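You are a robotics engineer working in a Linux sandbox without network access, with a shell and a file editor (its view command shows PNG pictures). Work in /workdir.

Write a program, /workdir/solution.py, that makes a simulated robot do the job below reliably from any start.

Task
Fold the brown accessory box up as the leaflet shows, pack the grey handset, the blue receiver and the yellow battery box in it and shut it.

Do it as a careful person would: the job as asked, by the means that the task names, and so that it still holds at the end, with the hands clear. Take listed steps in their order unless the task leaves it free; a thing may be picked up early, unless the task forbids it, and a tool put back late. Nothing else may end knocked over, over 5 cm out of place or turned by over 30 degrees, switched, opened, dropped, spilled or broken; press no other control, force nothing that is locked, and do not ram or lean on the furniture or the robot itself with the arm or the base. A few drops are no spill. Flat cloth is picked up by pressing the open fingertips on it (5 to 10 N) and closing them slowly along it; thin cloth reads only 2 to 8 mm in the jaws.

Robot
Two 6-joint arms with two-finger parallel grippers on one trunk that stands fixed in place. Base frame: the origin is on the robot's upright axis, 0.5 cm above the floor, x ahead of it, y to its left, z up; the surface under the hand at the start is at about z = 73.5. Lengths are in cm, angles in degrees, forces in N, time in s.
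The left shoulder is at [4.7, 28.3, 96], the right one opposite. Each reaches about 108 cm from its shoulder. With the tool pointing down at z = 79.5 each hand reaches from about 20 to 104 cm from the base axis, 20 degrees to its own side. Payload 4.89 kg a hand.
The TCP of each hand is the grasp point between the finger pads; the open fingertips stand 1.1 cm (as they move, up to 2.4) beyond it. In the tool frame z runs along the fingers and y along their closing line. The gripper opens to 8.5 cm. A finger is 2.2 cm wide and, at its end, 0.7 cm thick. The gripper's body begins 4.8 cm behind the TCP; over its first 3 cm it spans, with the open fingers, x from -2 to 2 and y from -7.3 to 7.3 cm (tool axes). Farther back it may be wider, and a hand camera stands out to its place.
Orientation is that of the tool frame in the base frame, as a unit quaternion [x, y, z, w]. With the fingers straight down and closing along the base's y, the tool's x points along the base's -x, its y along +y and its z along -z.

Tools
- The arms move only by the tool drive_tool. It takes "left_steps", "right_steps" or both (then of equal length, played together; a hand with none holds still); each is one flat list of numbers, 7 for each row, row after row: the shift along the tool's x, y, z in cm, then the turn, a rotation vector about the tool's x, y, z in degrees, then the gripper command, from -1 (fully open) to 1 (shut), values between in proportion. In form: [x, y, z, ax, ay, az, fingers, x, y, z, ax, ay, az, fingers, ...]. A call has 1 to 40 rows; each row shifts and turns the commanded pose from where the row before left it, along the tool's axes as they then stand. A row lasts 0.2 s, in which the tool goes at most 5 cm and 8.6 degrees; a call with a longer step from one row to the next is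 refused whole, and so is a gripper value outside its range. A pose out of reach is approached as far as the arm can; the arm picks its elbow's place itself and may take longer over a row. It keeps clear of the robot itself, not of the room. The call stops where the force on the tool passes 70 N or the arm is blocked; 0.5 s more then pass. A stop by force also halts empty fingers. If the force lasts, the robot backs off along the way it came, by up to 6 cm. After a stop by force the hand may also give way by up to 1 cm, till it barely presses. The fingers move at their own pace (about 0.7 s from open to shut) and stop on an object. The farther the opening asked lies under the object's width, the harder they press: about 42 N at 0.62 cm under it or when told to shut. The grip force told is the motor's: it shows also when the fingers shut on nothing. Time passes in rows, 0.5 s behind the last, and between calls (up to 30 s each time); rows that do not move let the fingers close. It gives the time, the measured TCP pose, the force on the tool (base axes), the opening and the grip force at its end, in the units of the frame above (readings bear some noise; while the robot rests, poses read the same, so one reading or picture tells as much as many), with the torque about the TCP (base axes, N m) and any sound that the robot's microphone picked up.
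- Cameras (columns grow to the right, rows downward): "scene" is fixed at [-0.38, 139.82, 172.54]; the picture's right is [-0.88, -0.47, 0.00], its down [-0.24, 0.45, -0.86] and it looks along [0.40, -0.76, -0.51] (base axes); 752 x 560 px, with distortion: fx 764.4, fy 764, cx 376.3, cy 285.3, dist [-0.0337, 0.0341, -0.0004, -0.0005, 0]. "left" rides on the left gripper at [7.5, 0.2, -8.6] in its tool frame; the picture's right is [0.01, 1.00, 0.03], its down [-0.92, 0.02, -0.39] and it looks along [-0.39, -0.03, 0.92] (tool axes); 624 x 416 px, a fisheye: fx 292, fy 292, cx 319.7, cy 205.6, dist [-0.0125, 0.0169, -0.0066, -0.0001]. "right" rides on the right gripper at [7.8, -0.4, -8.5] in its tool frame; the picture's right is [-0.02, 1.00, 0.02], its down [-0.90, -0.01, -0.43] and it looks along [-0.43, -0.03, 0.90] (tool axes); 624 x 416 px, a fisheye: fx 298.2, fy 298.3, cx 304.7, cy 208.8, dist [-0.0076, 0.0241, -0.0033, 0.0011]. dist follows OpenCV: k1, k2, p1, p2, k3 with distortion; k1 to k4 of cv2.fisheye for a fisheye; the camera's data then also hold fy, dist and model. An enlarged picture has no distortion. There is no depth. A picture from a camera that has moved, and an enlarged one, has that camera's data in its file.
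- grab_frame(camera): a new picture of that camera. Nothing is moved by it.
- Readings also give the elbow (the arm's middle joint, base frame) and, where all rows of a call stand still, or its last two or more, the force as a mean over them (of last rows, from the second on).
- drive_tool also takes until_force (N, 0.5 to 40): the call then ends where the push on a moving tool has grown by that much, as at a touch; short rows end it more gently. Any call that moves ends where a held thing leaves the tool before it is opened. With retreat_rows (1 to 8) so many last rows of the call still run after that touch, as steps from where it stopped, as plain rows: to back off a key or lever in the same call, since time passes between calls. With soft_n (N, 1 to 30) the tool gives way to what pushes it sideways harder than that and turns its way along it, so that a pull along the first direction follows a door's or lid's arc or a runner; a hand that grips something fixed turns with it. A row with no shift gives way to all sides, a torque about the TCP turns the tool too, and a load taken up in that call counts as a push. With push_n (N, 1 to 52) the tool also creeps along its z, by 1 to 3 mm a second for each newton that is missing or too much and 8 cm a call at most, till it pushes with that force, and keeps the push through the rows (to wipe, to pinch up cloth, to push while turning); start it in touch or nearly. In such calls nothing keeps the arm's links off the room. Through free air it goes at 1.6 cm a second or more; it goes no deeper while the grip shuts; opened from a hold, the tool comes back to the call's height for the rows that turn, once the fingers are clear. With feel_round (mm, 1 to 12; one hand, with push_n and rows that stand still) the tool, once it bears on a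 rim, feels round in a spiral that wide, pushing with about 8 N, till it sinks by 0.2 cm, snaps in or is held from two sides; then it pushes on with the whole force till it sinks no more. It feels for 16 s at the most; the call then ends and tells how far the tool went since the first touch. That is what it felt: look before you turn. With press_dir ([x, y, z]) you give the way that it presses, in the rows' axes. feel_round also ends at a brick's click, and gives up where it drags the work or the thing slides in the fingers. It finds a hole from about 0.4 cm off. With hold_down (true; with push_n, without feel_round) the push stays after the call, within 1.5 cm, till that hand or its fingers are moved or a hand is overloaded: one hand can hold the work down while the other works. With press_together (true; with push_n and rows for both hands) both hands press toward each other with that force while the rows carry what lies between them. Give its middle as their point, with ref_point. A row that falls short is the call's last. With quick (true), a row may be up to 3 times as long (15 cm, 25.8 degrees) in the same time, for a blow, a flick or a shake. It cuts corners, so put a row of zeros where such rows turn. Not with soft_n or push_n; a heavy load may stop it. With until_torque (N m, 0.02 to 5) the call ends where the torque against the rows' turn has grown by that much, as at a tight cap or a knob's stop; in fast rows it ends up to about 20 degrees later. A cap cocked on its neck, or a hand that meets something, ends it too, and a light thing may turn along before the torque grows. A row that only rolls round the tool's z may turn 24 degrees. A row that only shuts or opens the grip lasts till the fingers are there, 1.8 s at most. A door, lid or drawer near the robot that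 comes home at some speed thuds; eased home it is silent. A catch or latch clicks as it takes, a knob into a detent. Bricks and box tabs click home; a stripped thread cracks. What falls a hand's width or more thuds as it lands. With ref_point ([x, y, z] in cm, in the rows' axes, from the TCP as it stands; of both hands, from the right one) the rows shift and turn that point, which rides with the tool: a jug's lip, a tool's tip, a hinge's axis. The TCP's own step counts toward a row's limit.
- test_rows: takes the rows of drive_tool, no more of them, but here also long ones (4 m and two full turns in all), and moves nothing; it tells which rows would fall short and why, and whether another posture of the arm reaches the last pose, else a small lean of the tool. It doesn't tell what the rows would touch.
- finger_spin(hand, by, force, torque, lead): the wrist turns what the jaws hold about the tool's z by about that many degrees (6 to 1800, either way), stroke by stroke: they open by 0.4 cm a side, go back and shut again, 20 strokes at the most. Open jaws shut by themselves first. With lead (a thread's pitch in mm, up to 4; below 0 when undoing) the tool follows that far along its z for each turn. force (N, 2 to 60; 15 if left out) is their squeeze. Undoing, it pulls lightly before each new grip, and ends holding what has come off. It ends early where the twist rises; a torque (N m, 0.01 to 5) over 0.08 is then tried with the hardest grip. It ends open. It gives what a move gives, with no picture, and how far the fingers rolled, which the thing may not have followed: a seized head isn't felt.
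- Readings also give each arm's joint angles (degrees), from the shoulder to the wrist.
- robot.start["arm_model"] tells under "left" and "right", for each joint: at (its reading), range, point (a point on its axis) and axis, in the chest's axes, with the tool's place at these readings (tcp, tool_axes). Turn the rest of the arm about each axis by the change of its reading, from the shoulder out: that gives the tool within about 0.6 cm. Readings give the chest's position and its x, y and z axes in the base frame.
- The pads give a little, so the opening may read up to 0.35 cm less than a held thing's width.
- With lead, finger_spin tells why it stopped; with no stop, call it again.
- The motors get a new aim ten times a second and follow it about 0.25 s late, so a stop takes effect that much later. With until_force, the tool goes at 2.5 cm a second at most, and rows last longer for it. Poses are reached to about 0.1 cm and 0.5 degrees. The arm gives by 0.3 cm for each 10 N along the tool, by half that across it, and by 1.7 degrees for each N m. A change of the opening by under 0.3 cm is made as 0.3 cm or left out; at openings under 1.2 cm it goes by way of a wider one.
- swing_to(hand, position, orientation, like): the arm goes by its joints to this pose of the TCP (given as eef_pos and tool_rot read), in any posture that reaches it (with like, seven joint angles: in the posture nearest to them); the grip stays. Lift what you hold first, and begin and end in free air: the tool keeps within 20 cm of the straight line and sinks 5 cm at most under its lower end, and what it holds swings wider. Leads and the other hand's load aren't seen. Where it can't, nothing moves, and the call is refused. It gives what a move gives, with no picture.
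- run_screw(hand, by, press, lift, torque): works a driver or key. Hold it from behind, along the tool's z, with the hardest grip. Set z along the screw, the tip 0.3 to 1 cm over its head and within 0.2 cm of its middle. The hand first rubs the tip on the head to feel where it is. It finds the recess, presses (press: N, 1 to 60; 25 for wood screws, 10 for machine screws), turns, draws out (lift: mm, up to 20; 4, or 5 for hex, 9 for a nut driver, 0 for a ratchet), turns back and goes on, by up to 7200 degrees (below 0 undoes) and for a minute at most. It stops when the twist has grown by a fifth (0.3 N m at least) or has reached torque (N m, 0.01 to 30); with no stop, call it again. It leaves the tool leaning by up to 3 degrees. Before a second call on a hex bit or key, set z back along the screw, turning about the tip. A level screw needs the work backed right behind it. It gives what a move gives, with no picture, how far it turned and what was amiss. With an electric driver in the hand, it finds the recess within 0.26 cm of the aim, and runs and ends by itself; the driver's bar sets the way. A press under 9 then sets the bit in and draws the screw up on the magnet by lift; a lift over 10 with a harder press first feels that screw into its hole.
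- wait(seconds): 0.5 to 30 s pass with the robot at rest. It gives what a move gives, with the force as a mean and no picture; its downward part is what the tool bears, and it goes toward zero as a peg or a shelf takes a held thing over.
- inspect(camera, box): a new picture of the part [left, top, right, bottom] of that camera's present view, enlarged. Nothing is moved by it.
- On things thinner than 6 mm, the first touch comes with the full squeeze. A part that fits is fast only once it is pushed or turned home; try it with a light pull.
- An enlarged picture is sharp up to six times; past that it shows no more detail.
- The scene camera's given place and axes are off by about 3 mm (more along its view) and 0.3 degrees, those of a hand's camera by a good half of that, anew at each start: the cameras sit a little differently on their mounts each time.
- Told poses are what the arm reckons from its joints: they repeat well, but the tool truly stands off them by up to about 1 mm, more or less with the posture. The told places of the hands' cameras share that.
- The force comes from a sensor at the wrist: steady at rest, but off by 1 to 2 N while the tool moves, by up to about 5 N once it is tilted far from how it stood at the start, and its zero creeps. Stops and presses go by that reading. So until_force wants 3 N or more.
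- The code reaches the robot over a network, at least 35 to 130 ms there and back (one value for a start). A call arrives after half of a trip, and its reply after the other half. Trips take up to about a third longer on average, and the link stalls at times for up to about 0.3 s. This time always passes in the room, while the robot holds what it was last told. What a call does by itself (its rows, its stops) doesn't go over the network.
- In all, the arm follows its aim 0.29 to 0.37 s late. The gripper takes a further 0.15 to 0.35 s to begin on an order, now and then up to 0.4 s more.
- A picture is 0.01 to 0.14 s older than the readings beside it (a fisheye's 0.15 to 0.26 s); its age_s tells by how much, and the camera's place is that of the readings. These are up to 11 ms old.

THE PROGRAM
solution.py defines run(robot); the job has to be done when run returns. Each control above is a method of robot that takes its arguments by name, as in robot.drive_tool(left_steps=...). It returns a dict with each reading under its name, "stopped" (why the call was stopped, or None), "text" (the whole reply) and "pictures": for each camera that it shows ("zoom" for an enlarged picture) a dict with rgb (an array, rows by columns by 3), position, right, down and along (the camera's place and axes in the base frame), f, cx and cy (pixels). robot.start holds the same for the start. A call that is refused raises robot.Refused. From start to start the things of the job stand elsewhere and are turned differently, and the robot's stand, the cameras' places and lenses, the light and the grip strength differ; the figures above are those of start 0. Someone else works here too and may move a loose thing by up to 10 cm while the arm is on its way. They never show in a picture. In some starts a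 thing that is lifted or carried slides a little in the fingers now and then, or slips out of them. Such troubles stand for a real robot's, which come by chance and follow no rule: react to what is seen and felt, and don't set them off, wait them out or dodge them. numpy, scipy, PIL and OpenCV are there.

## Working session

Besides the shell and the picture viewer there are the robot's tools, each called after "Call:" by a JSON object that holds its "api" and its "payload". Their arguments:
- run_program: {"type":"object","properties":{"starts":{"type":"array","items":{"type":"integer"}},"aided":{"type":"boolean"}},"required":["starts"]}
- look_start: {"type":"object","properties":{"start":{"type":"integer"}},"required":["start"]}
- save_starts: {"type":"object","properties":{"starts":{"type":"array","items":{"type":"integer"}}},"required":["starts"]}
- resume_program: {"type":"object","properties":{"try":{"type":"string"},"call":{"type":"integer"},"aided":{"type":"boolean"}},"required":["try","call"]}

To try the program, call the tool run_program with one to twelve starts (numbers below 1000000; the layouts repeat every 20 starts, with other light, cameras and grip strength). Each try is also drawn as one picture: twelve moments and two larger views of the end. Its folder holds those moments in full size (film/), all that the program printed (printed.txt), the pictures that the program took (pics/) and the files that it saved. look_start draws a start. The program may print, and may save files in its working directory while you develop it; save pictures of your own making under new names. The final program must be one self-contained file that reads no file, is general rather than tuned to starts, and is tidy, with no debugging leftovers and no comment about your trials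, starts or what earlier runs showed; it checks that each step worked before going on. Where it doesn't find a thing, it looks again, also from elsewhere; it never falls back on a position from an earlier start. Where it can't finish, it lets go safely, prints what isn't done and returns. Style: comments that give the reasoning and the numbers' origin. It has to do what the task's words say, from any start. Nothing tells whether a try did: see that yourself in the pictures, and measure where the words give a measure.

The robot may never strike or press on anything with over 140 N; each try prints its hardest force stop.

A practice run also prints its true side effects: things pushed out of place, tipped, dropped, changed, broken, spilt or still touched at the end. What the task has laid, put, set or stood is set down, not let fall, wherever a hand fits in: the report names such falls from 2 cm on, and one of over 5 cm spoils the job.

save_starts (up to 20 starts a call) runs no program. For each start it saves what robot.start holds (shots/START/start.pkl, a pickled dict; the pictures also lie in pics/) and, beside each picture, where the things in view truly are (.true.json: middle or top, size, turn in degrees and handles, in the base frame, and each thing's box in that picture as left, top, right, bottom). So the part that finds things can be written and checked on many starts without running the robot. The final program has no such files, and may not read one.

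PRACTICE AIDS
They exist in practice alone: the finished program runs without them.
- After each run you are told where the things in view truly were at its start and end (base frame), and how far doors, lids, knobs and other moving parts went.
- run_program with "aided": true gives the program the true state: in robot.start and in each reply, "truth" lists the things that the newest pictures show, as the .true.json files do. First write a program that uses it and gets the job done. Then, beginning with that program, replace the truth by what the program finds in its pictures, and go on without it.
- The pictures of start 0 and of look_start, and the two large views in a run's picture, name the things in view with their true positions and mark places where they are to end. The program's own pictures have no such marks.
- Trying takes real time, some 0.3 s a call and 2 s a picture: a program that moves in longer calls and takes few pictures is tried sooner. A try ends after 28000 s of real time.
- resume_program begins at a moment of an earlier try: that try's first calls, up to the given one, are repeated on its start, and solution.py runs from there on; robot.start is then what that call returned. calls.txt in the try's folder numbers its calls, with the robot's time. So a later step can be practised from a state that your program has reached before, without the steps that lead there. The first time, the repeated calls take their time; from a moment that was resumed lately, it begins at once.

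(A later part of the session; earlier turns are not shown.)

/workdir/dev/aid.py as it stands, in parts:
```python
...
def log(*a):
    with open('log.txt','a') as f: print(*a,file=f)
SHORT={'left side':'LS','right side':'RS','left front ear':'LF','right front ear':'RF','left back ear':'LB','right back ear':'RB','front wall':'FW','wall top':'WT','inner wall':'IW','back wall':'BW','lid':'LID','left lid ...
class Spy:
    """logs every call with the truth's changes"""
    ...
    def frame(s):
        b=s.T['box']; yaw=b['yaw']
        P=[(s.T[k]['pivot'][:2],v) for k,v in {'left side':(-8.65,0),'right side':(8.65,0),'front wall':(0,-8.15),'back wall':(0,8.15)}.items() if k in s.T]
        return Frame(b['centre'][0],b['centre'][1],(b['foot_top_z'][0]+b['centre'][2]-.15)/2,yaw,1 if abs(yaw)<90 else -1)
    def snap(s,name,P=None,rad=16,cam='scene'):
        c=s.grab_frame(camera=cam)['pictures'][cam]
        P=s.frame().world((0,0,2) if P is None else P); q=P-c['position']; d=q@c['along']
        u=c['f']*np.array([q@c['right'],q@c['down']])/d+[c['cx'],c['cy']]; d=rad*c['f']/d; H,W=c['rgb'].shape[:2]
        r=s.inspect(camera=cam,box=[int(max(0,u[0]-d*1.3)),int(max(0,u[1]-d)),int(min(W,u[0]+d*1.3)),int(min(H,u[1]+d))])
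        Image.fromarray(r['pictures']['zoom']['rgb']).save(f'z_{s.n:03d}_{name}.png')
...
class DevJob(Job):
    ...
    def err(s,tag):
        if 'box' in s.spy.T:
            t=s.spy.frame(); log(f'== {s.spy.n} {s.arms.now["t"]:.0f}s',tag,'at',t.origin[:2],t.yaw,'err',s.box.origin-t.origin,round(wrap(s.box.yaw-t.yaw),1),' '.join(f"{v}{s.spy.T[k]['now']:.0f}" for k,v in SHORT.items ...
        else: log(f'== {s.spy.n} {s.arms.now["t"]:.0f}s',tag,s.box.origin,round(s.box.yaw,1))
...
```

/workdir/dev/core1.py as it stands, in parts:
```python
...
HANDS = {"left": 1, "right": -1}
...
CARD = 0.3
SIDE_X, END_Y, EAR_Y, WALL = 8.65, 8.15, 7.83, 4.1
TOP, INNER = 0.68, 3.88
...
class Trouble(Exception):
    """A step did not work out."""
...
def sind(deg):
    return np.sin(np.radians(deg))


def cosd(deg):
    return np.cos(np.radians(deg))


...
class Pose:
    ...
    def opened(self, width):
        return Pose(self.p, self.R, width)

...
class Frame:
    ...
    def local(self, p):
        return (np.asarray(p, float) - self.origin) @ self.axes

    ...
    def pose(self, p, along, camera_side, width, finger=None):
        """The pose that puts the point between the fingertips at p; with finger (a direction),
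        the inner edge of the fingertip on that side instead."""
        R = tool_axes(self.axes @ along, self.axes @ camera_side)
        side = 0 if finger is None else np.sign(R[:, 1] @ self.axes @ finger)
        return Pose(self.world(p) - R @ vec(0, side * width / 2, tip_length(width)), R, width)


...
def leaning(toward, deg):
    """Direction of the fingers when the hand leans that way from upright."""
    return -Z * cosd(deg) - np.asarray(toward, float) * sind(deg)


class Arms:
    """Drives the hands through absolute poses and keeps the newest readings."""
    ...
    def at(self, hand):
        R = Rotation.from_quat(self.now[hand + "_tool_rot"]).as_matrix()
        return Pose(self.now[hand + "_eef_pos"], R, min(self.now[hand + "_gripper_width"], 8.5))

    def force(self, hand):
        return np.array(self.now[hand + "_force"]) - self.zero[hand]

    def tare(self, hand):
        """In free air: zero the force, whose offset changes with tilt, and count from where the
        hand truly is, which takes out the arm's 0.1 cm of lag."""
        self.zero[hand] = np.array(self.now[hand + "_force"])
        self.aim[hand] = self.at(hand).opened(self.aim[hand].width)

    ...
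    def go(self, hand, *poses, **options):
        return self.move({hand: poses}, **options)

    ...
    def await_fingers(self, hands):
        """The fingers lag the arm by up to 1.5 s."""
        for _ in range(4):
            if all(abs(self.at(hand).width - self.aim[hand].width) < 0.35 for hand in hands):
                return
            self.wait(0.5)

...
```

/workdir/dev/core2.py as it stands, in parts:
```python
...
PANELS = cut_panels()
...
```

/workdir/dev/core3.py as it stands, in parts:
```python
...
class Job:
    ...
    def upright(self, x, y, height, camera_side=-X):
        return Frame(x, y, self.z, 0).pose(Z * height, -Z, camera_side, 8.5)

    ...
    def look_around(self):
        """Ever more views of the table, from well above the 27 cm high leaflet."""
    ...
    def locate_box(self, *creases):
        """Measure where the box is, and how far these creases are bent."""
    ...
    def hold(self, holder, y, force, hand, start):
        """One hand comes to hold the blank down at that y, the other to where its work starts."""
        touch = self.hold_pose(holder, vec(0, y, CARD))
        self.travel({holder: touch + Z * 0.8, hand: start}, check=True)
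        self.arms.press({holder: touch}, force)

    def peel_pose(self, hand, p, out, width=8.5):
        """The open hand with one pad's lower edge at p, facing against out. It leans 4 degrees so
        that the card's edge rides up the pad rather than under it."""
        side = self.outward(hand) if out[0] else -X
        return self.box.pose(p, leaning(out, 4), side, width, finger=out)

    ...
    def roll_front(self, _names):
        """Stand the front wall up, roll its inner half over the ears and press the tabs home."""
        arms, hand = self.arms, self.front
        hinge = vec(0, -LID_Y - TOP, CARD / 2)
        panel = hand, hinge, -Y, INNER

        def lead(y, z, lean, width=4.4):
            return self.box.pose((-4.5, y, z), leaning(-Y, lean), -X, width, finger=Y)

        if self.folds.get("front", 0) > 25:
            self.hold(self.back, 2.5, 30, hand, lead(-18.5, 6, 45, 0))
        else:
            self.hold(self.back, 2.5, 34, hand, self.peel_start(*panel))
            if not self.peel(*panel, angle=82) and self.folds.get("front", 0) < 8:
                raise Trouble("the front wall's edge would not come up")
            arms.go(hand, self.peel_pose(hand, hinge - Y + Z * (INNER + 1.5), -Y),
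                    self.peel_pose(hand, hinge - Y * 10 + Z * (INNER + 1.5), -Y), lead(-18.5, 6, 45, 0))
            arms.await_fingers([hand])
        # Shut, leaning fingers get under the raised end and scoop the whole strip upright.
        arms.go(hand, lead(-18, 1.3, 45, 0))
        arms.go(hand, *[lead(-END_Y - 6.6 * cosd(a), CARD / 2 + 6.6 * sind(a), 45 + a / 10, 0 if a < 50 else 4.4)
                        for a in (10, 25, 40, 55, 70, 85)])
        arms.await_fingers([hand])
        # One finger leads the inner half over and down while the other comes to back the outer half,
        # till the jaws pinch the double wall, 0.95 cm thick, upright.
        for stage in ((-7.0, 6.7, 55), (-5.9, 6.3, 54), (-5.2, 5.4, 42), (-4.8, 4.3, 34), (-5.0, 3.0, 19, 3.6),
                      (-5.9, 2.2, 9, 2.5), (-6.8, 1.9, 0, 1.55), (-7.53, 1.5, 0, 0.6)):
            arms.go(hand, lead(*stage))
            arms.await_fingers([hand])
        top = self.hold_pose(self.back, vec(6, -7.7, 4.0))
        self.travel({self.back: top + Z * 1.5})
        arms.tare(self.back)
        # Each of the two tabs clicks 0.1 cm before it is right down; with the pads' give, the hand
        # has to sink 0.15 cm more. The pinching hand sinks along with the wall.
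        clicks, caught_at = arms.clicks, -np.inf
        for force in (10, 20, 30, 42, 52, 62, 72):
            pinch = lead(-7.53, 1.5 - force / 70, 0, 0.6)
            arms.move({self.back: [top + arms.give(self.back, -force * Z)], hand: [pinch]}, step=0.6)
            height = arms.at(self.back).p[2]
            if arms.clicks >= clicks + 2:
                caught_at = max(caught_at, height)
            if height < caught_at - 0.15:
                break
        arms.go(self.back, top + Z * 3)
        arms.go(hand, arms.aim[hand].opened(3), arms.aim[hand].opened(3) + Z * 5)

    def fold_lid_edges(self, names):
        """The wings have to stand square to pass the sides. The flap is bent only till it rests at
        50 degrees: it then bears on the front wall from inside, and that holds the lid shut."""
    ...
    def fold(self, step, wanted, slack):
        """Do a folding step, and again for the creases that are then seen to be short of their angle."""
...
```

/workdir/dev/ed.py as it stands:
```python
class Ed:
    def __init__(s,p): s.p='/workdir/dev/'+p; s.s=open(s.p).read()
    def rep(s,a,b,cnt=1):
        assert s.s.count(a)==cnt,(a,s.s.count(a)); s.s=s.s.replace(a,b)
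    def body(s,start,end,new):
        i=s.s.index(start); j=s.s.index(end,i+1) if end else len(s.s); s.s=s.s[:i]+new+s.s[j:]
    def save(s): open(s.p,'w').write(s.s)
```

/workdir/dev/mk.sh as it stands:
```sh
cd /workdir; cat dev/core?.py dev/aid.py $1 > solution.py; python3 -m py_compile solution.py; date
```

```bash
cd /workdir && cat > dev/t21.py <<'E'
import re,sys,glob
for d in sys.argv[1:]:
    try: L=open(d+'/log.txt').read().split('\n')
    except: continue
    s={'FW':0,'WT':0,'IW':0}; out=[]
    for l in L:
        if l.startswith('=='): continue
        for k,v in re.findall(r'\b(FW|WT|IW)(-?\d+)',l): s[k]=int(v)
        if re.match(r'\d+ roll_front',l): out.append('%d/%d/%d'%(s['FW'],s['WT'],s['IW'])+('*'*l.count('click')))
    if out: print(d[5:].replace('_start','_'),' '.join(out))
E
python3 dev/t21.py runs/033* runs/036* runs/038* runs/04[0-2]*
```

```text
033_1 0/2/31 0/2/31 50/13/61 64/13/61 73/13/65 77/15/76 81/15/93 84/14/112 89/12/130 91/21/133 91/32/131 91/56/121 89/68/101 90/69/111 90/81/100** 90/89/91 90/91/90 89/92/89 89/90/89 89/90/89 89/90/89 89/90/89 89/90/89 89/90/89 89/90/89 89/89/90 89/89/90 89/89/90 90/89/91 89/87/94 89/87/94 89/88/93 89/92/89 89/93/88 89/93/87 89/92/87 89/92/87 89/92/87 89/92/87 89/92/87 89/92/87 89/92/87 89/92/88 89/91/88 89/91/88 90/91/88 89/89/91 89/89/91 89/93/87 89/94/87 89/95/86 89/94/86 89/93/86 89/93/86 89/93/86 89/93/86 89/93/86 89/93/86 89/93/86 89/93/86 89/93/86 89/93/86 90/93/88 89/93/88 89/93/88 89/93/88 89/95/86 89/95/86 89/95/86 89/93/86
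033_14 0/1/33 0/1/33 50/12/66 64/12/66 77/10/66 81/13/77 86/13/91 88/13/113 90/16/123 90/30/125 91/48/124 91/54/121 91/57/120 90/83/98** 90/83/98 90/83/98 90/84/97 90/84/97 89/82/97 89/82/97 89/82/97 89/82/97 89/82/97 89/82/97 89/81/98 89/81/98 90/81/98 91/81/98 91/81/98 90/81/99 90/81/99 90/86/94 90/92/88 90/94/87 89/94/87 89/92/87
033_16 0/2/33 0/2/33 46/13/66 60/13/67 69/12/70 73/14/82 77/14/97 80/13/111 85/9/126 91/16/138 91/17/138 91/30/133 91/53/123 90/73/108 91/58/120 90/67/113 90/83/98** 89/81/98 90/84/97 90/89/92 89/90/91 89/88/91
033_17 0/1/36 0/1/36 55/9/62 70/9/63 78/9/64 82/12/77 87/12/91 89/12/113 90/12/129 91/24/128 91/47/124 91/57/119 90/73/106 90/81/99** 90/84/97 90/91/89 90/94/87 89/94/87 89/92/87
033_7 0/1/35 0/1/35 56/10/64 71/10/62 80/9/63 86/11/73 90/12/88 90/12/111 90/12/128 91/29/126 91/45/124 91/57/120 89/70/97 90/70/107 90/70/108 90/70/108 90/70/108 90/68/111 54/38/73 52/38/71 52/38/71 68/38/71 82/38/71 82/38/71 79/38/71 84/44/83 86/50/95 89/52/114 91/59/119 91/60/119 90/67/113 90/80/101 90/80/100** 90/85/96 90/92/89 89/92/89 89/90/89
033_8 0/1/35 0/1/35 53/9/61 68/9/61 77/10/64 81/12/75 85/13/93 86/13/116 90/12/133 91/28/131 91/45/126 91/52/122 90/62/117 90/82/99** 90/90/91 90/94/87 89/94/87 89/92/87 89/92/87 89/92/87 89/92/87 90/92/87 89/92/87 89/91/88 90/91/88 91/91/88 91/91/88 91/91/88 89/87/94 89/87/94 90/90/91 90/95/86 90/95/86 89/95/86 89/93/86
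036_11 0/1/35 0/1/35 47/11/68 62/11/69 71/11/69 76/12/80 79/13/97 83/12/114 89/11/133 91/16/138 91/28/134 91/60/120 91/61/118 90/79/102 90/93/88** 90/95/86 89/93/86
036_12 0/2/33 0/2/33 54/12/60 67/12/61 76/12/64 80/14/73 84/15/90 85/15/111 90/12/132 91/23/132 91/31/130 91/60/120 91/63/117 90/82/99** 90/89/92 90/90/91 89/88/91
036_13 0/1/34 0/1/34 59/9/60 73/9/60 83/9/61 87/11/71 91/13/86 89/12/111 91/11/128 91/29/126 91/46/125 91/60/120 91/61/118 90/80/100** 90/84/97 90/87/94 89/85/94
036_14 0/1/34 0/1/34 56/11/60 71/10/59 80/10/62 84/13/72 89/14/88 91/14/109 89/22/113 90/21/117 90/21/120 90/32/125 91/48/124 91/60/120 91/61/119 90/78/102 90/83/98** 90/84/97 89/82/97
036_15 0/3/32 0/3/32 57/12/56 72/12/55 81/12/58 85/14/70 89/15/86 87/15/112 90/14/131 91/28/129 91/47/126 91/60/120 91/62/118 90/81/100** 90/85/96 90/87/94 89/85/94
036_18 0/2/33 0/2/33 58/11/58 72/11/58 82/10/59 85/13/70 90/15/84 90/14/109 90/18/115 90/32/120 91/50/123 91/60/119 90/63/117 90/82/99** 90/92/89 90/92/88 89/90/89
036_19 0/2/33 0/2/33 55/11/61 69/11/61 78/11/62 82/14/74 86/14/90 87/14/111 90/14/127 91/31/126 91/48/124 91/60/120 91/60/119 90/78/103 90/81/99** 90/82/99 89/80/99
036_2 0/1/35 0/1/35 57/9/61 71/9/60 80/9/62 84/11/73 89/13/90 90/12/113 90/13/128 91/24/128 91/44/125 91/60/119 90/66/114 90/82/99** 90/91/90 90/91/90 89/89/90
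036_3 0/3/33 0/3/33 55/12/58 70/12/59 79/12/61 82/14/72 86/15/89 87/15/111 90/13/131 91/28/129 91/44/126 91/60/119 90/69/112 90/83/98** 90/91/90 90/91/89 89/89/90
036_5 0/0/35 0/0/35 54/9/64 69/9/64 78/9/65 82/11/78 86/12/91 86/12/114 90/12/131 91/32/127 91/55/124 91/59/120 91/60/120 91/60/119 90/80/100** 90/81/100 89/79/100
036_8 0/1/35 0/1/35 48/11/68 63/11/67 73/10/68 77/12/78 78/11/79 82/12/94 84/12/113 89/10/131 89/10/133 91/17/137 91/29/133 91/57/121 91/60/120 90/80/100** 90/94/87 90/94/87 89/92/87
036_9 0/2/33 0/2/33 48/13/66 62/13/66 73/12/66 78/14/76 82/14/93 85/14/111 89/12/130 91/23/132 91/38/129 91/60/120 91/61/119 90/81/100** 90/90/91 90/90/90 89/89/91
038_21 0/3/32 0/3/32 50/14/61 65/13/59 74/13/63 77/16/75 81/15/91 85/15/111 90/13/132 91/22/132 91/35/130 91/60/120 91/61/119 90/81/100** 90/85/96 90/86/94 89/84/95
038_22 0/2/33 0/2/33 58/11/57 72/11/57 82/11/59 85/13/70 90/15/86 90/14/112 90/16/122 90/27/124 91/45/124 91/60/119 91/62/118 90/82/99** 90/89/91 90/90/91 89/88/91
038_24 0/2/34 0/2/34 57/11/59 72/10/57 81/10/61 85/13/72 89/14/87 90/14/113 90/19/119 90/24/122 90/32/125 91/47/124 91/60/119 91/61/118 90/81/100** 90/86/95 90/89/92 89/87/92
038_27 0/1/34 0/1/34 53/11/63 67/11/64 76/11/66 79/13/77 83/14/92 85/13/113 90/11/134 91/21/133 91/33/130 91/60/120 90/65/115 90/81/99** 90/89/92 90/90/91 89/88/91
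038_36 0/2/33 0/2/33 47/13/67 60/13/69 74/11/65 78/14/76 82/14/92 86/13/112 90/12/130 90/22/130 91/43/126 91/60/120 91/62/117 90/80/100** 90/85/96 90/87/93 89/85/94
040_27 0/2/33 0/2/33 51/12/63 66/12/63 74/12/66 78/14/77 82/14/94 85/14/114 90/12/134 91/23/133 91/37/130 91/60/120 91/60/119 90/74/106 90/88/93** 90/93/87 90/94/87 89/92/87
040_39 0/4/32 0/4/32 58/12/54 73/12/54 81/12/57 84/15/69 88/16/85 89/16/110 90/14/128 91/25/127 91/52/125 91/60/119 91/61/118 90/81/99** 90/85/96 90/87/94 89/85/94
041_20 0/3/31 0/3/31 49/14/61 64/14/62 73/14/63 76/16/77 80/16/92 83/16/111 88/13/130 91/18/137 91/29/133 91/58/121 90/71/110 90/81/99** 90/95/86 90/95/86 89/93/86
041_21 0/1/35 0/1/35 53/10/64 67/10/65 76/11/68 80/13/78 84/13/93 85/13/113 90/12/133 91/22/133 91/35/130 91/60/120 91/60/119 90/75/106 90/86/95** 90/91/90 90/92/89 89/90/89
041_22 0/1/35 0/1/35 46/12/70 60/12/70 73/10/67 78/13/79 81/13/94 85/13/112 90/11/132 91/21/132 91/37/129 91/60/119 90/63/117 90/81/100** 90/88/93 90/89/91 89/88/92
041_34 0/2/33 0/2/33 50/13/64 66/13/64 75/12/66 79/14/76 84/14/92 86/14/113 90/12/131 91/27/129 91/45/126 91/60/119 90/66/114 90/81/100** 90/89/91 90/90/91 89/88/91
041_36 0/2/35 0/2/35 51/11/65 66/11/65 77/10/64 80/13/76 84/13/89 87/13/111 90/14/128 91/27/127 91/46/125 91/60/120 91/61/119 90/77/104 90/86/95** 90/92/88 90/93/87 89/92/88
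041_38 0/2/33 0/2/33 50/13/65 64/13/65 77/12/64 81/14/75 85/15/90 88/14/111 90/18/122 90/28/125 91/42/124 91/48/123 91/60/119 90/75/105 90/81/100** 90/91/90 90/91/89 89/89/90
042_21 0/2/34 0/2/34 48/12/65 63/12/64 72/11/66 76/13/78 80/13/94 84/12/111 89/12/132 91/18/137 91/31/133 91/60/120 91/60/119 90/74/106 90/84/97** 90/95/86 89/95/86 89/93/86
042_22 0/1/34 0/1/34 46/11/68 60/12/69 75/10/66 78/12/76 83/13/92 86/12/113 90/11/130 90/24/129 91/42/126 91/60/119 91/61/119 90/78/103 90/84/97** 90/93/88 90/94/87 89/92/87
042_27 0/3/34 0/3/34 54/12/62 68/12/62 78/11/63 82/14/73 86/15/89 87/14/111 90/13/129 91/28/127 91/46/125 91/60/119 90/63/117 90/81/99** 90/90/91 90/91/90 89/89/90
042_34 0/2/33 0/2/33 49/13/66 65/13/65 75/11/65 79/14/76 84/14/90 85/14/112 90/12/131 91/24/131 91/40/127 91/60/120 91/61/118 90/80/100** 90/85/96 90/87/94 89/85/94
042_36 0/1/34 0/1/34 52/11/64 66/11/65 76/10/65 84/12/73 88/13/89 87/12/113 90/14/128 91/24/128 91/46/125 91/60/120 91/61/119 90/78/102 90/84/97** 90/94/87 90/94/86 89/93/86
042_38 0/1/37 0/1/37 49/11/68 63/10/68 73/10/70 77/12/79 82/12/95 83/13/114 89/11/132 91/17/137 91/17/137 91/17/137 91/17/137 91/16/137 91/16/138 91/29/133 91/57/121 90/64/116 90/82/99** 89/95/86 89/95/86 89/93/86
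```

Call:
{"api": "resume_program", "payload": {"try": "049_start67", "call": 125, "aided": true}}

```text
start 67: the program ran to its end; ended at 208 s after 5 calls; force stops 0; side effects: rk box is still touched; rk box inner is still touched; picture: runs/051_start67/film.png
truly, at the start (base frame, cm): brown accessory box middle [62.6, -20.8, 74.7], turned 14.0 degrees; grey handset middle [57.7, -43.0, 75.5], turned -86.0 degrees; brown accessory box inside top [62.5, -20.7, 74.9], turned 14.0 degrees; blue receiver middle [87.2, -25.8, 75.8], turned -148.0 degrees; yellow battery box middle [64.5, 13.3, 75.4], turned 109.0 degrees; brown accessory box lid flap middle [55.3, 7.4, 74.7], turned to 0.0 degrees (shut 90.0, open 0.0); brown accessory box lid middle [57.6, -1.5, 74.7], turned to 0.0 degrees (shut 90.0, open 0.0); brown accessory box right lid wing middle [67.0, 1.2, 74.7], turned to 0.0 degrees (shut 90.0, open 0.0); brown accessory box left lid wing middle [48.1, -3.7, 74.7], turned to 0.0 degrees (shut 90.0, open 0.0); brown accessory box left front ear middle [54.8, -33.6, 74.7], turned to -0.0 degrees (shut 90.0, open 0.0); brown accessory box back wall middle [60.0, -10.9, 74.7], turned to -0.0 degrees (shut 90.0, open 0.0); brown accessory box left side middle [52.2, -23.5, 74.7], turned to 0.0 degrees (shut 90.0, open 0.0); brown accessory box right back ear middle [70.4, -8.3, 74.7], turned to 0.0 degrees (shut 90.0, open 0.0); brown accessory box left back ear middle [49.7, -13.7, 74.7], turned to 0.0 degrees (shut 90.0, open 0.0); brown accessory box wall top middle [65.7, -33.0, 74.7], turned to 0.0 degrees (shut 90.0, open 0.0); brown accessory box inner wall middle [66.3, -35.3, 74.7], turned to 0.0 degrees (shut 90.0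, open 0.0)
truly, at the end (base frame, cm): brown accessory box middle [62.8, -3.0, 74.7], turned 0.0 degrees; grey handset middle [57.7, -43.0, 75.5], turned -86.0 degrees; brown accessory box inside top [62.8, -2.8, 74.9], turned 0.0 degrees; blue receiver middle [87.2, -25.8, 75.8], turned -148.0 degrees; yellow battery box middle [64.5, 36.5, 75.4], turned -180.0 degrees; brown accessory box left front ear middle [56.5, -11.0, 77.0], turned to 86.1 degrees (shut 90.0, open 0.0); brown accessory box inner wall middle [62.8, -13.7, 76.6], turned to 139.5 degrees (shut 90.0, open 0.0); brown accessory box front wall middle [62.8, -13.1, 75.3], turned to 15.4 degrees (shut 90.0, open 0.0); brown accessory box wall top middle [62.9, -15.4, 76.0], turned to 12.4 degrees (shut 90.0, open 0.0); brown accessory box back wall middle [62.8, 7.3, 74.7], turned to 0.1 degrees (shut 90.0, open 0.0); brown accessory box left back ear middle [56.3, 5.0, 77.0], turned to 86.9 degrees (shut 90.0, open 0.0); brown accessory box right back ear middle [69.3, 5.0, 77.0], turned to 85.5 degrees (shut 90.0, open 0.0); brown accessory box right side middle [71.7, -3.0, 76.8], turned to 84.1 degrees (shut 90.0, open 0.0); brown accessory box left side middle [54.0, -3.0, 76.8], turned to 84.3 degrees (shut 90.0, open 0.0); brown accessory box right front ear middle [69.2, -11.0, 77.0], turned to 85.5 degrees (shut 90.0, open 0.0); brown accessory box lid middle [62.8, 17.0, 74.7], turned to -0.1 degrees (shut 90.0, open 0.0)
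truly, parts that move: brown accessory box lid flap turns from 90 (shut) to 0 (open) degrees: 0 at the start, 0 to 0 on the way, 0 at the end; brown accessory box lid turns from 90 (shut) to 0 (open) degrees: 0 at the start, -0.1 to 0 on the way, -0.1 at the end; brown accessory box right lid wing turns from 90 (shut) to 0 (open) degrees: 0 at the start, 0 to 0 on the way, 0 at the end; brown accessory box left lid wing turns from 90 (shut) to 0 (open) degrees: 0 at the start, 0 to 0 on the way, 0 at the end; brown accessory box left front ear turns from 90 (shut) to 0 (open) degrees: -0 at the start, -0 to 86.1 on the way, 86.1 at the end; brown accessory box back wall turns from 90 (shut) to 0 (open) degrees: -0 at the start, -0 to 0.1 on the way, 0.1 at the end; brown accessory box left side turns from 90 (shut) to 0 (open) degrees: 0 at the start, 0 to 84.3 on the way, 84.3 at the end; brown accessory box right back ear turns from 90 (shut) to 0 (open) degrees: 0 at the start, 0 to 85.5 on the way, 85.5 at the end
LS84 RS84 LF86 RF86 LB87 RB86 FW16 WT12 IW140 BW0 LID-0 [62.8  -3.   74.58] 0.0
left [0.07 2.48 0.83] 0.0 [-0.3  5.8 37.3] [ 0.02 -0.51 -0.86]
right [-4.41 -7.69  4.73] 4.41 [ 2.5 -1.5  2.3] [-0.    0.81 -0.59]
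```

```bash
cd /workdir && cat > dev/m9.py <<'E'
def run(robot):
    spy=Spy(robot)
    for h in HANDS: spy.grab_frame(camera=h)
    spy.grab_frame(camera='scene'); box=spy.frame(); a=Arms(spy); hand='right'
    def lead(y, z, lean, width=4.4): return box.pose((-4.5, y, z), leaning(-Y, lean), -X, width, finger=Y)
    def show():
        t=spy.frame()
        print(' '.join(f"{v}{spy.T[k]['now']:.0f}" for k,v in SHORT.items() if k in spy.T and v in('FW','WT','IW')), t.origin, t.local(a.at(hand).tips), a.at(hand).width, a.force(hand))
    show(); spy.snap('s',(0,-12,2),9)
    off=a.at(hand).p-lead(-18,1.3,45,0).p; print('off',off); box.origin=box.origin+off
    a.tare(hand)
    for q in (10,25,40):
        a.go(hand, lead(-END_Y - 6.6 * cosd(q), CARD / 2 + 6.6 * sind(q), 45 + q / 10, 0)); show(); spy.snap('s',(0,-12,2),9)
    a.go(hand, *[lead(-END_Y - 6.6 * cosd(q), CARD / 2 + 6.6 * sind(q), 45 + q / 10) for q in (55,70,85)]); show(); spy.snap('s',(0,-12,2),9)
E
sh dev/mk.sh dev/m9.py
```

```text
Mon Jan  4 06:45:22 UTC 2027
```

Call:
{"api": "resume_program", "payload": {"try": "049_start67", "call": 122, "aided": true}}

```text
start 67: the program ran to its end; ended at 211 s after 17 calls; force stops 0; side effects: rk box is still touched; rk box inner is still touched; picture: runs/052_start67/film.png
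truly, at the start (base frame, cm): brown accessory box middle [62.6, -20.8, 74.7], turned 14.0 degrees; grey handset middle [57.7, -43.0, 75.5], turned -86.0 degrees; brown accessory box inside top [62.5, -20.7, 74.9], turned 14.0 degrees; blue receiver middle [87.2, -25.8, 75.8], turned -148.0 degrees; yellow battery box middle [64.5, 13.3, 75.4], turned 109.0 degrees; brown accessory box lid flap middle [55.3, 7.4, 74.7], turned to 0.0 degrees (shut 90.0, open 0.0); brown accessory box lid middle [57.6, -1.5, 74.7], turned to 0.0 degrees (shut 90.0, open 0.0); brown accessory box right lid wing middle [67.0, 1.2, 74.7], turned to 0.0 degrees (shut 90.0, open 0.0); brown accessory box left lid wing middle [48.1, -3.7, 74.7], turned to 0.0 degrees (shut 90.0, open 0.0); brown accessory box left front ear middle [54.8, -33.6, 74.7], turned to -0.0 degrees (shut 90.0, open 0.0); brown accessory box back wall middle [60.0, -10.9, 74.7], turned to -0.0 degrees (shut 90.0, open 0.0); brown accessory box left side middle [52.2, -23.5, 74.7], turned to 0.0 degrees (shut 90.0, open 0.0); brown accessory box right back ear middle [70.4, -8.3, 74.7], turned to 0.0 degrees (shut 90.0, open 0.0); brown accessory box left back ear middle [49.7, -13.7, 74.7], turned to 0.0 degrees (shut 90.0, open 0.0); brown accessory box wall top middle [65.7, -33.0, 74.7], turned to 0.0 degrees (shut 90.0, open 0.0); brown accessory box inner wall middle [66.3, -35.3, 74.7], turned to 0.0 degrees (shut 90.0, open 0.0)
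truly, at the end (base frame, cm): brown accessory box middle [62.8, -3.0, 74.7], turned 0.0 degrees; grey handset middle [57.7, -43.0, 75.5], turned -86.0 degrees; brown accessory box inside top [62.8, -2.8, 74.9], turned 0.0 degrees; blue receiver middle [87.2, -25.8, 75.8], turned -148.0 degrees; yellow battery box middle [64.5, 36.5, 75.4], turned -180.0 degrees; brown accessory box inner wall middle [62.8, -13.2, 79.8], turned to 69.8 degrees (shut 90.0, open 0.0); brown accessory box wall top middle [62.8, -14.2, 77.9], turned to 12.6 degrees (shut 90.0, open 0.0); brown accessory box left front ear middle [56.5, -11.0, 77.0], turned to 86.1 degrees (shut 90.0, open 0.0); brown accessory box front wall middle [62.8, -12.6, 76.2], turned to 44.9 degrees (shut 90.0, open 0.0); brown accessory box back wall middle [62.8, 7.3, 74.7], turned to 0.1 degrees (shut 90.0, open 0.0); brown accessory box left back ear middle [56.3, 5.0, 77.0], turned to 86.9 degrees (shut 90.0, open 0.0); brown accessory box right back ear middle [69.3, 5.0, 77.0], turned to 85.5 degrees (shut 90.0, open 0.0); brown accessory box right side middle [71.7, -3.0, 76.8], turned to 84.1 degrees (shut 90.0, open 0.0); brown accessory box left side middle [53.9, -3.0, 76.8], turned to 84.3 degrees (shut 90.0, open 0.0); brown accessory box right front ear middle [69.1, -11.0, 77.0], turned to 85.4 degrees (shut 90.0, open 0.0); brown accessory box lid middle [62.8, 17.0, 74.7], turned to -0.1 degrees (shut 90.0, open 0.0)
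truly, parts that move: brown accessory box lid flap turns from 90 (shut) to 0 (open) degrees: 0 at the start, 0 to 0 on the way, 0 at the end; brown accessory box lid turns from 90 (shut) to 0 (open) degrees: 0 at the start, -0.1 to 0 on the way, -0.1 at the end; brown accessory box right lid wing turns from 90 (shut) to 0 (open) degrees: 0 at the start, 0 to 0 on the way, 0 at the end; brown accessory box left lid wing turns from 90 (shut) to 0 (open) degrees: 0 at the start, 0 to 0 on the way, 0 at the end; brown accessory box left front ear turns from 90 (shut) to 0 (open) degrees: -0 at the start, -64 to 150 on the way, 86.1 at the end; brown accessory box back wall turns from 90 (shut) to 0 (open) degrees: -0 at the start, -0 to 0.1 on the way, 0.1 at the end; brown accessory box left side turns from 90 (shut) to 0 (open) degrees: 0 at the start, 0 to 156.1 on the way, 84.3 at the end; brown accessory box right back ear turns from 90 (shut) to 0 (open) degrees: 0 at the start, -68.6 to 148.9 on the way, 85.5 at the end
FW0 WT2 IW35 [62.8  -3.1  74.58] [ -4.46 -18.35   1.4 ] 0.0 [2.1 1.  0.3]
off [ 0.04 -0.35  0.1 ]
FW-0 WT-0 IW54 [62.8  -3.   74.58] [ -4.39 -15.84   2.36] 0.0 [ -6.6 -22.6  24.3]
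FW-0 WT8 IW64 [62.8  -3.   74.58] [ -4.38 -14.61   3.11] 0.0 [-0.4 -3.9  2.3]
FW13 WT9 IW63 [62.8  -3.   74.58] [ -4.41 -13.6    4.47] 0.0 [ 0.8 -1.9 -1.6]
FW45 WT13 IW70 [62.8  -3.   74.58] [ -4.39 -10.5    5.11] 4.41 [ 0.7 -2.6  0.2]
```

```bash
cd /workdir && rm -f /tmp/a.png; ls runs/052_start67; python3 -c "
from PIL import Image; import glob
ims=[Image.open(x) for x in sorted(glob.glob('runs/052_start67/z_*.png'))][:4]
W,H=ims[0].size
o=Image.new('RGB',(W*2,H*2))
for i,m in enumerate(ims): o.paste(m,((i%2)*W,(i//2)*H))
o.save('/tmp/a.png')
"
```

```text
calls.txt
film
film.png
log.txt
pics
printed.txt
solution.py
truth.jsonl
z_005_s.png
z_008_s.png
z_011_s.png
z_014_s.png
z_017_s.png
```

View /tmp/a.png

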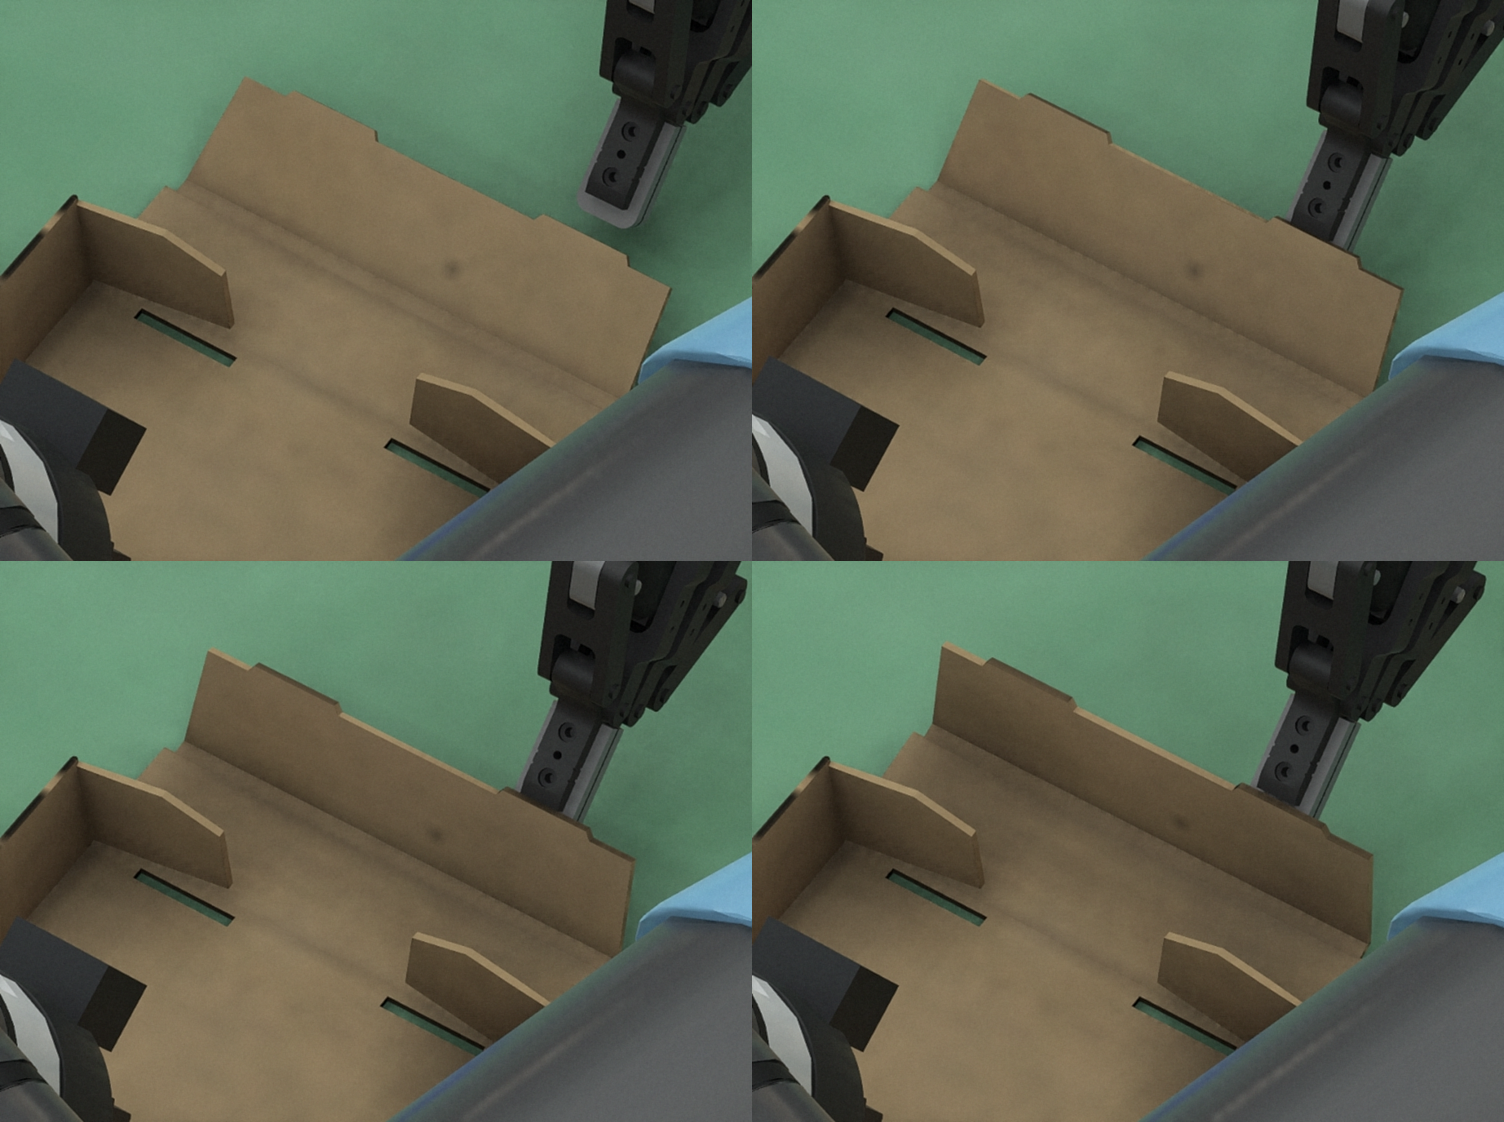

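```bash
cd /workdir && cp dev/core3.py dev/core3_v049.txt && python3 - <<'E'
import sys; sys.path.insert(0,'dev')
from ed import Ed
e=Ed('core3.py')
e.rep('''        if self.folds.get("front", 0) > 25:
            self.hold(self.back, 2.5, 30, hand, lead(-18.5, 6, 45, 0))
''','''        def shovel(y, z):
            return self.box.pose((-4.5, y, z), leaning(-Y, 48), -X, 8.5, finger=-Y)

        if self.folds.get("front", 0) > 25:
            self.hold(self.back, 2.5, 30, hand, shovel(-18.5, 6))
''')
e.rep('''            arms.go(hand, self.peel_pose(hand, hinge - Y + Z * (INNER + 1.5), -Y),
                    self.peel_pose(hand, hinge - Y * 10 + Z * (INNER + 1.5), -Y), lead(-18.5, 6, 45, 0))
            arms.await_fingers([hand])
        # Shut, leaning fingers get under the raised end and scoop the whole strip upright.
        arms.go(hand, lead(-18, 1.3, 45, 0))
        arms.go(hand, *[lead(-END_Y - 6.6 * cosd(a), CARD / 2 + 6.6 * sind(a), 45 + a / 10, 0 if a < 50 else 4.4)
                        for a in (10, 25, 40, 55, 70, 85)])
        arms.await_fingers([hand])
        # One finger leads the inner half over and down while the other comes to back the outer half,
        # till the jaws pinch the double wall, 0.95 cm thick, upright.
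        for stage in ((-7.0, 6.7, 55), (-5.9, 6.3, 54), (-5.2, 5.4, 42), (-4.8, 4.3, 34), (-5.0, 3.0, 19, 3.6),
                      (-5.9, 2.2, 9, 2.5), (-6.8, 1.9, 0, 1.55), (-7.53, 1.5, 0, 0.6)):
''','''            arms.go(hand, self.peel_pose(hand, hinge - Y + Z * (INNER + 1.5), -Y), shovel(-18.5, 6))
        # The leaning hand's lower pad slides under the raised end and shovels the strip upright. It
        # works its way in to the outer half, so that it is the crease at the floor that gives.
        arms.go(hand, shovel(-18, 0.85))
        spiral = [shovel(-END_Y - r * cosd(a), r * sind(a)) for a, r in ((8, 6.1), (18, 5.6), (33, 4.9), (50, 4), (68, 3.6), (85, 3.5))]
        arms.go(hand, *spiral, step=1.2)
        arms.go(hand, shovel(-21, 3.5))
        # From behind, one finger leads the inner half over and down while the other comes to back
        # the outer half, till the jaws pinch the double wall, 0.95 cm thick, upright.
        clicks = arms.clicks
        for stage in ((-17, 4, 50, 0), (-10, 4.9, 54, 0), (-8.7, 6.7, 54), (-7.0, 6.7, 55), (-5.9, 6.3, 54), (-5.2, 5.4, 42),
                      (-4.8, 4.3, 34), (-5.0, 3.0, 19, 3.6), (-5.9, 2.2, 9, 2.5), (-6.8, 1.9, 0, 1.55), (-7.53, 1.5, 0, 0.6)):
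''')
e.rep('''        clicks, caught_at = arms.clicks, -np.inf
''','''        caught_at = -np.inf
''')
e.rep('''        arms.go(hand, arms.aim[hand].opened(3), arms.aim[hand].opened(3) + Z * 5)
''','''        arms.go(hand, arms.aim[hand].opened(3), arms.aim[hand].opened(3) + Z * 5)
        if arms.clicks < clicks + 2:
            raise Trouble("the front wall's tabs did not click home")
''')
e.save()
E
cat > dev/m9.py <<'E'
def run(robot):
    job=DevJob(robot); spy=job.spy
    for h in HANDS: spy.grab_frame(camera=h)
    spy.grab_frame(camera='scene'); job.place=job.box=spy.frame(); job.z=job.box.origin[2]
    job.folds={k:85 for k in PANELS if k.endswith('ear') or k.endswith('side')}
    try:
        next(job.look_around()); job.locate_box(); job.fold(job.roll_front,{'front':90},20); job.err('END')
    except Exception as e: log('TROUBLE Error',job.spy.n,traceback.format_exc())
E
sh dev/mk.sh dev/m9.py
```

```text
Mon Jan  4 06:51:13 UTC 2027
```

Call:
{"api": "resume_program", "payload": {"try": "049_start67", "call": 109, "aided": true}}

```text
start 67: the program ran to its end; ended at 383 s after 151 calls; force stops 0; side effects: none; picture: runs/053_start67/film.png
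truly, at the start (base frame, cm): brown accessory box middle [62.6, -20.8, 74.7], turned 14.0 degrees; grey handset middle [57.7, -43.0, 75.5], turned -86.0 degrees; brown accessory box inside top [62.5, -20.7, 74.9], turned 14.0 degrees; blue receiver middle [87.2, -25.8, 75.8], turned -148.0 degrees; yellow battery box middle [64.5, 13.3, 75.4], turned 109.0 degrees; brown accessory box lid flap middle [55.3, 7.4, 74.7], turned to 0.0 degrees (shut 90.0, open 0.0); brown accessory box lid middle [57.6, -1.5, 74.7], turned to 0.0 degrees (shut 90.0, open 0.0); brown accessory box right lid wing middle [67.0, 1.2, 74.7], turned to 0.0 degrees (shut 90.0, open 0.0); brown accessory box left lid wing middle [48.1, -3.7, 74.7], turned to 0.0 degrees (shut 90.0, open 0.0); brown accessory box left front ear middle [54.8, -33.6, 74.7], turned to -0.0 degrees (shut 90.0, open 0.0); brown accessory box back wall middle [60.0, -10.9, 74.7], turned to -0.0 degrees (shut 90.0, open 0.0); brown accessory box left side middle [52.2, -23.5, 74.7], turned to 0.0 degrees (shut 90.0, open 0.0); brown accessory box right back ear middle [70.4, -8.3, 74.7], turned to 0.0 degrees (shut 90.0, open 0.0); brown accessory box left back ear middle [49.7, -13.7, 74.7], turned to 0.0 degrees (shut 90.0, open 0.0); brown accessory box wall top middle [65.7, -33.0, 74.7], turned to 0.0 degrees (shut 90.0, open 0.0); brown accessory box inner wall middle [66.3, -35.3, 74.7], turned to 0.0 degrees (shut 90.0, open 0.0)
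truly, at the end (base frame, cm): brown accessory box middle [63.1, -7.1, 74.7], turned -2.0 degrees; grey handset middle [57.7, -43.0, 75.5], turned -86.0 degrees; brown accessory box inside top [63.1, -6.9, 74.9], turned -2.0 degrees; blue receiver middle [87.2, -25.8, 75.8], turned -148.0 degrees; yellow battery box middle [64.5, 36.5, 75.4], turned -180.0 degrees; brown accessory box inner wall middle [62.6, -19.5, 77.1], turned to 92.8 degrees (shut 90.0, open 0.0); brown accessory box right front ear middle [68.9, -15.5, 76.8], turned to 82.2 degrees (shut 90.0, open 0.0); brown accessory box left front ear middle [56.5, -14.9, 77.0], turned to 86.1 degrees (shut 90.0, open 0.0); brown accessory box lid middle [63.8, 12.8, 74.7], turned to 0.0 degrees (shut 90.0, open 0.0); brown accessory box right side middle [71.7, -7.4, 76.8], turned to 89.7 degrees (shut 90.0, open 0.0); brown accessory box front wall middle [62.7, -17.3, 74.9], turned to 4.8 degrees (shut 90.0, open 0.0); brown accessory box wall top middle [62.6, -19.7, 75.1], turned to 7.2 degrees (shut 90.0, open 0.0); brown accessory box left side middle [54.2, -6.8, 76.8], turned to 83.8 degrees (shut 90.0, open 0.0); brown accessory box lid flap middle [64.1, 22.1, 74.7], turned to 0.0 degrees (shut 90.0, open 0.0); brown accessory box left lid wing middle [54.0, 13.4, 74.7], turned to 0.0 degrees (shut 90.0, open 0.0); brown accessory box right lid wing middle [73.5, 12.7, 74.7], turned to 0.0 degrees (shut 90.0, open 0.0)
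truly, parts that move: brown accessory box lid flap turns from 90 (shut) to 0 (open) degrees: 0 at the start, 0 to 0 on the way, 0 at the end; brown accessory box lid turns from 90 (shut) to 0 (open) degrees: 0 at the start, -0.3 to 0 on the way, 0 at the end; brown accessory box right lid wing turns from 90 (shut) to 0 (open) degrees: 0 at the start, 0 to 0 on the way, 0 at the end; brown accessory box left lid wing turns from 90 (shut) to 0 (open) degrees: 0 at the start, 0 to 0 on the way, 0 at the end; brown accessory box left front ear turns from 90 (shut) to 0 (open) degrees: -0 at the start, -64 to 150 on the way, 86.1 at the end; brown accessory box back wall turns from 90 (shut) to 0 (open) degrees: -0 at the start, -1.1 to 0.3 on the way, -0.1 at the end; brown accessory box left side turns from 90 (shut) to 0 (open) degrees: 0 at the start, 0 to 156.1 on the way, 83.8 at the end; brown accessory box right back ear turns from 90 (shut) to 0 (open) degrees: 0 at the start, -68.6 to 148.9 on the way, 85.4 at the end
Looking again: the front wall's tabs did not click home
Looking again: the front wall's tabs did not click home
Looking again: the front wall's tabs did not click home
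```

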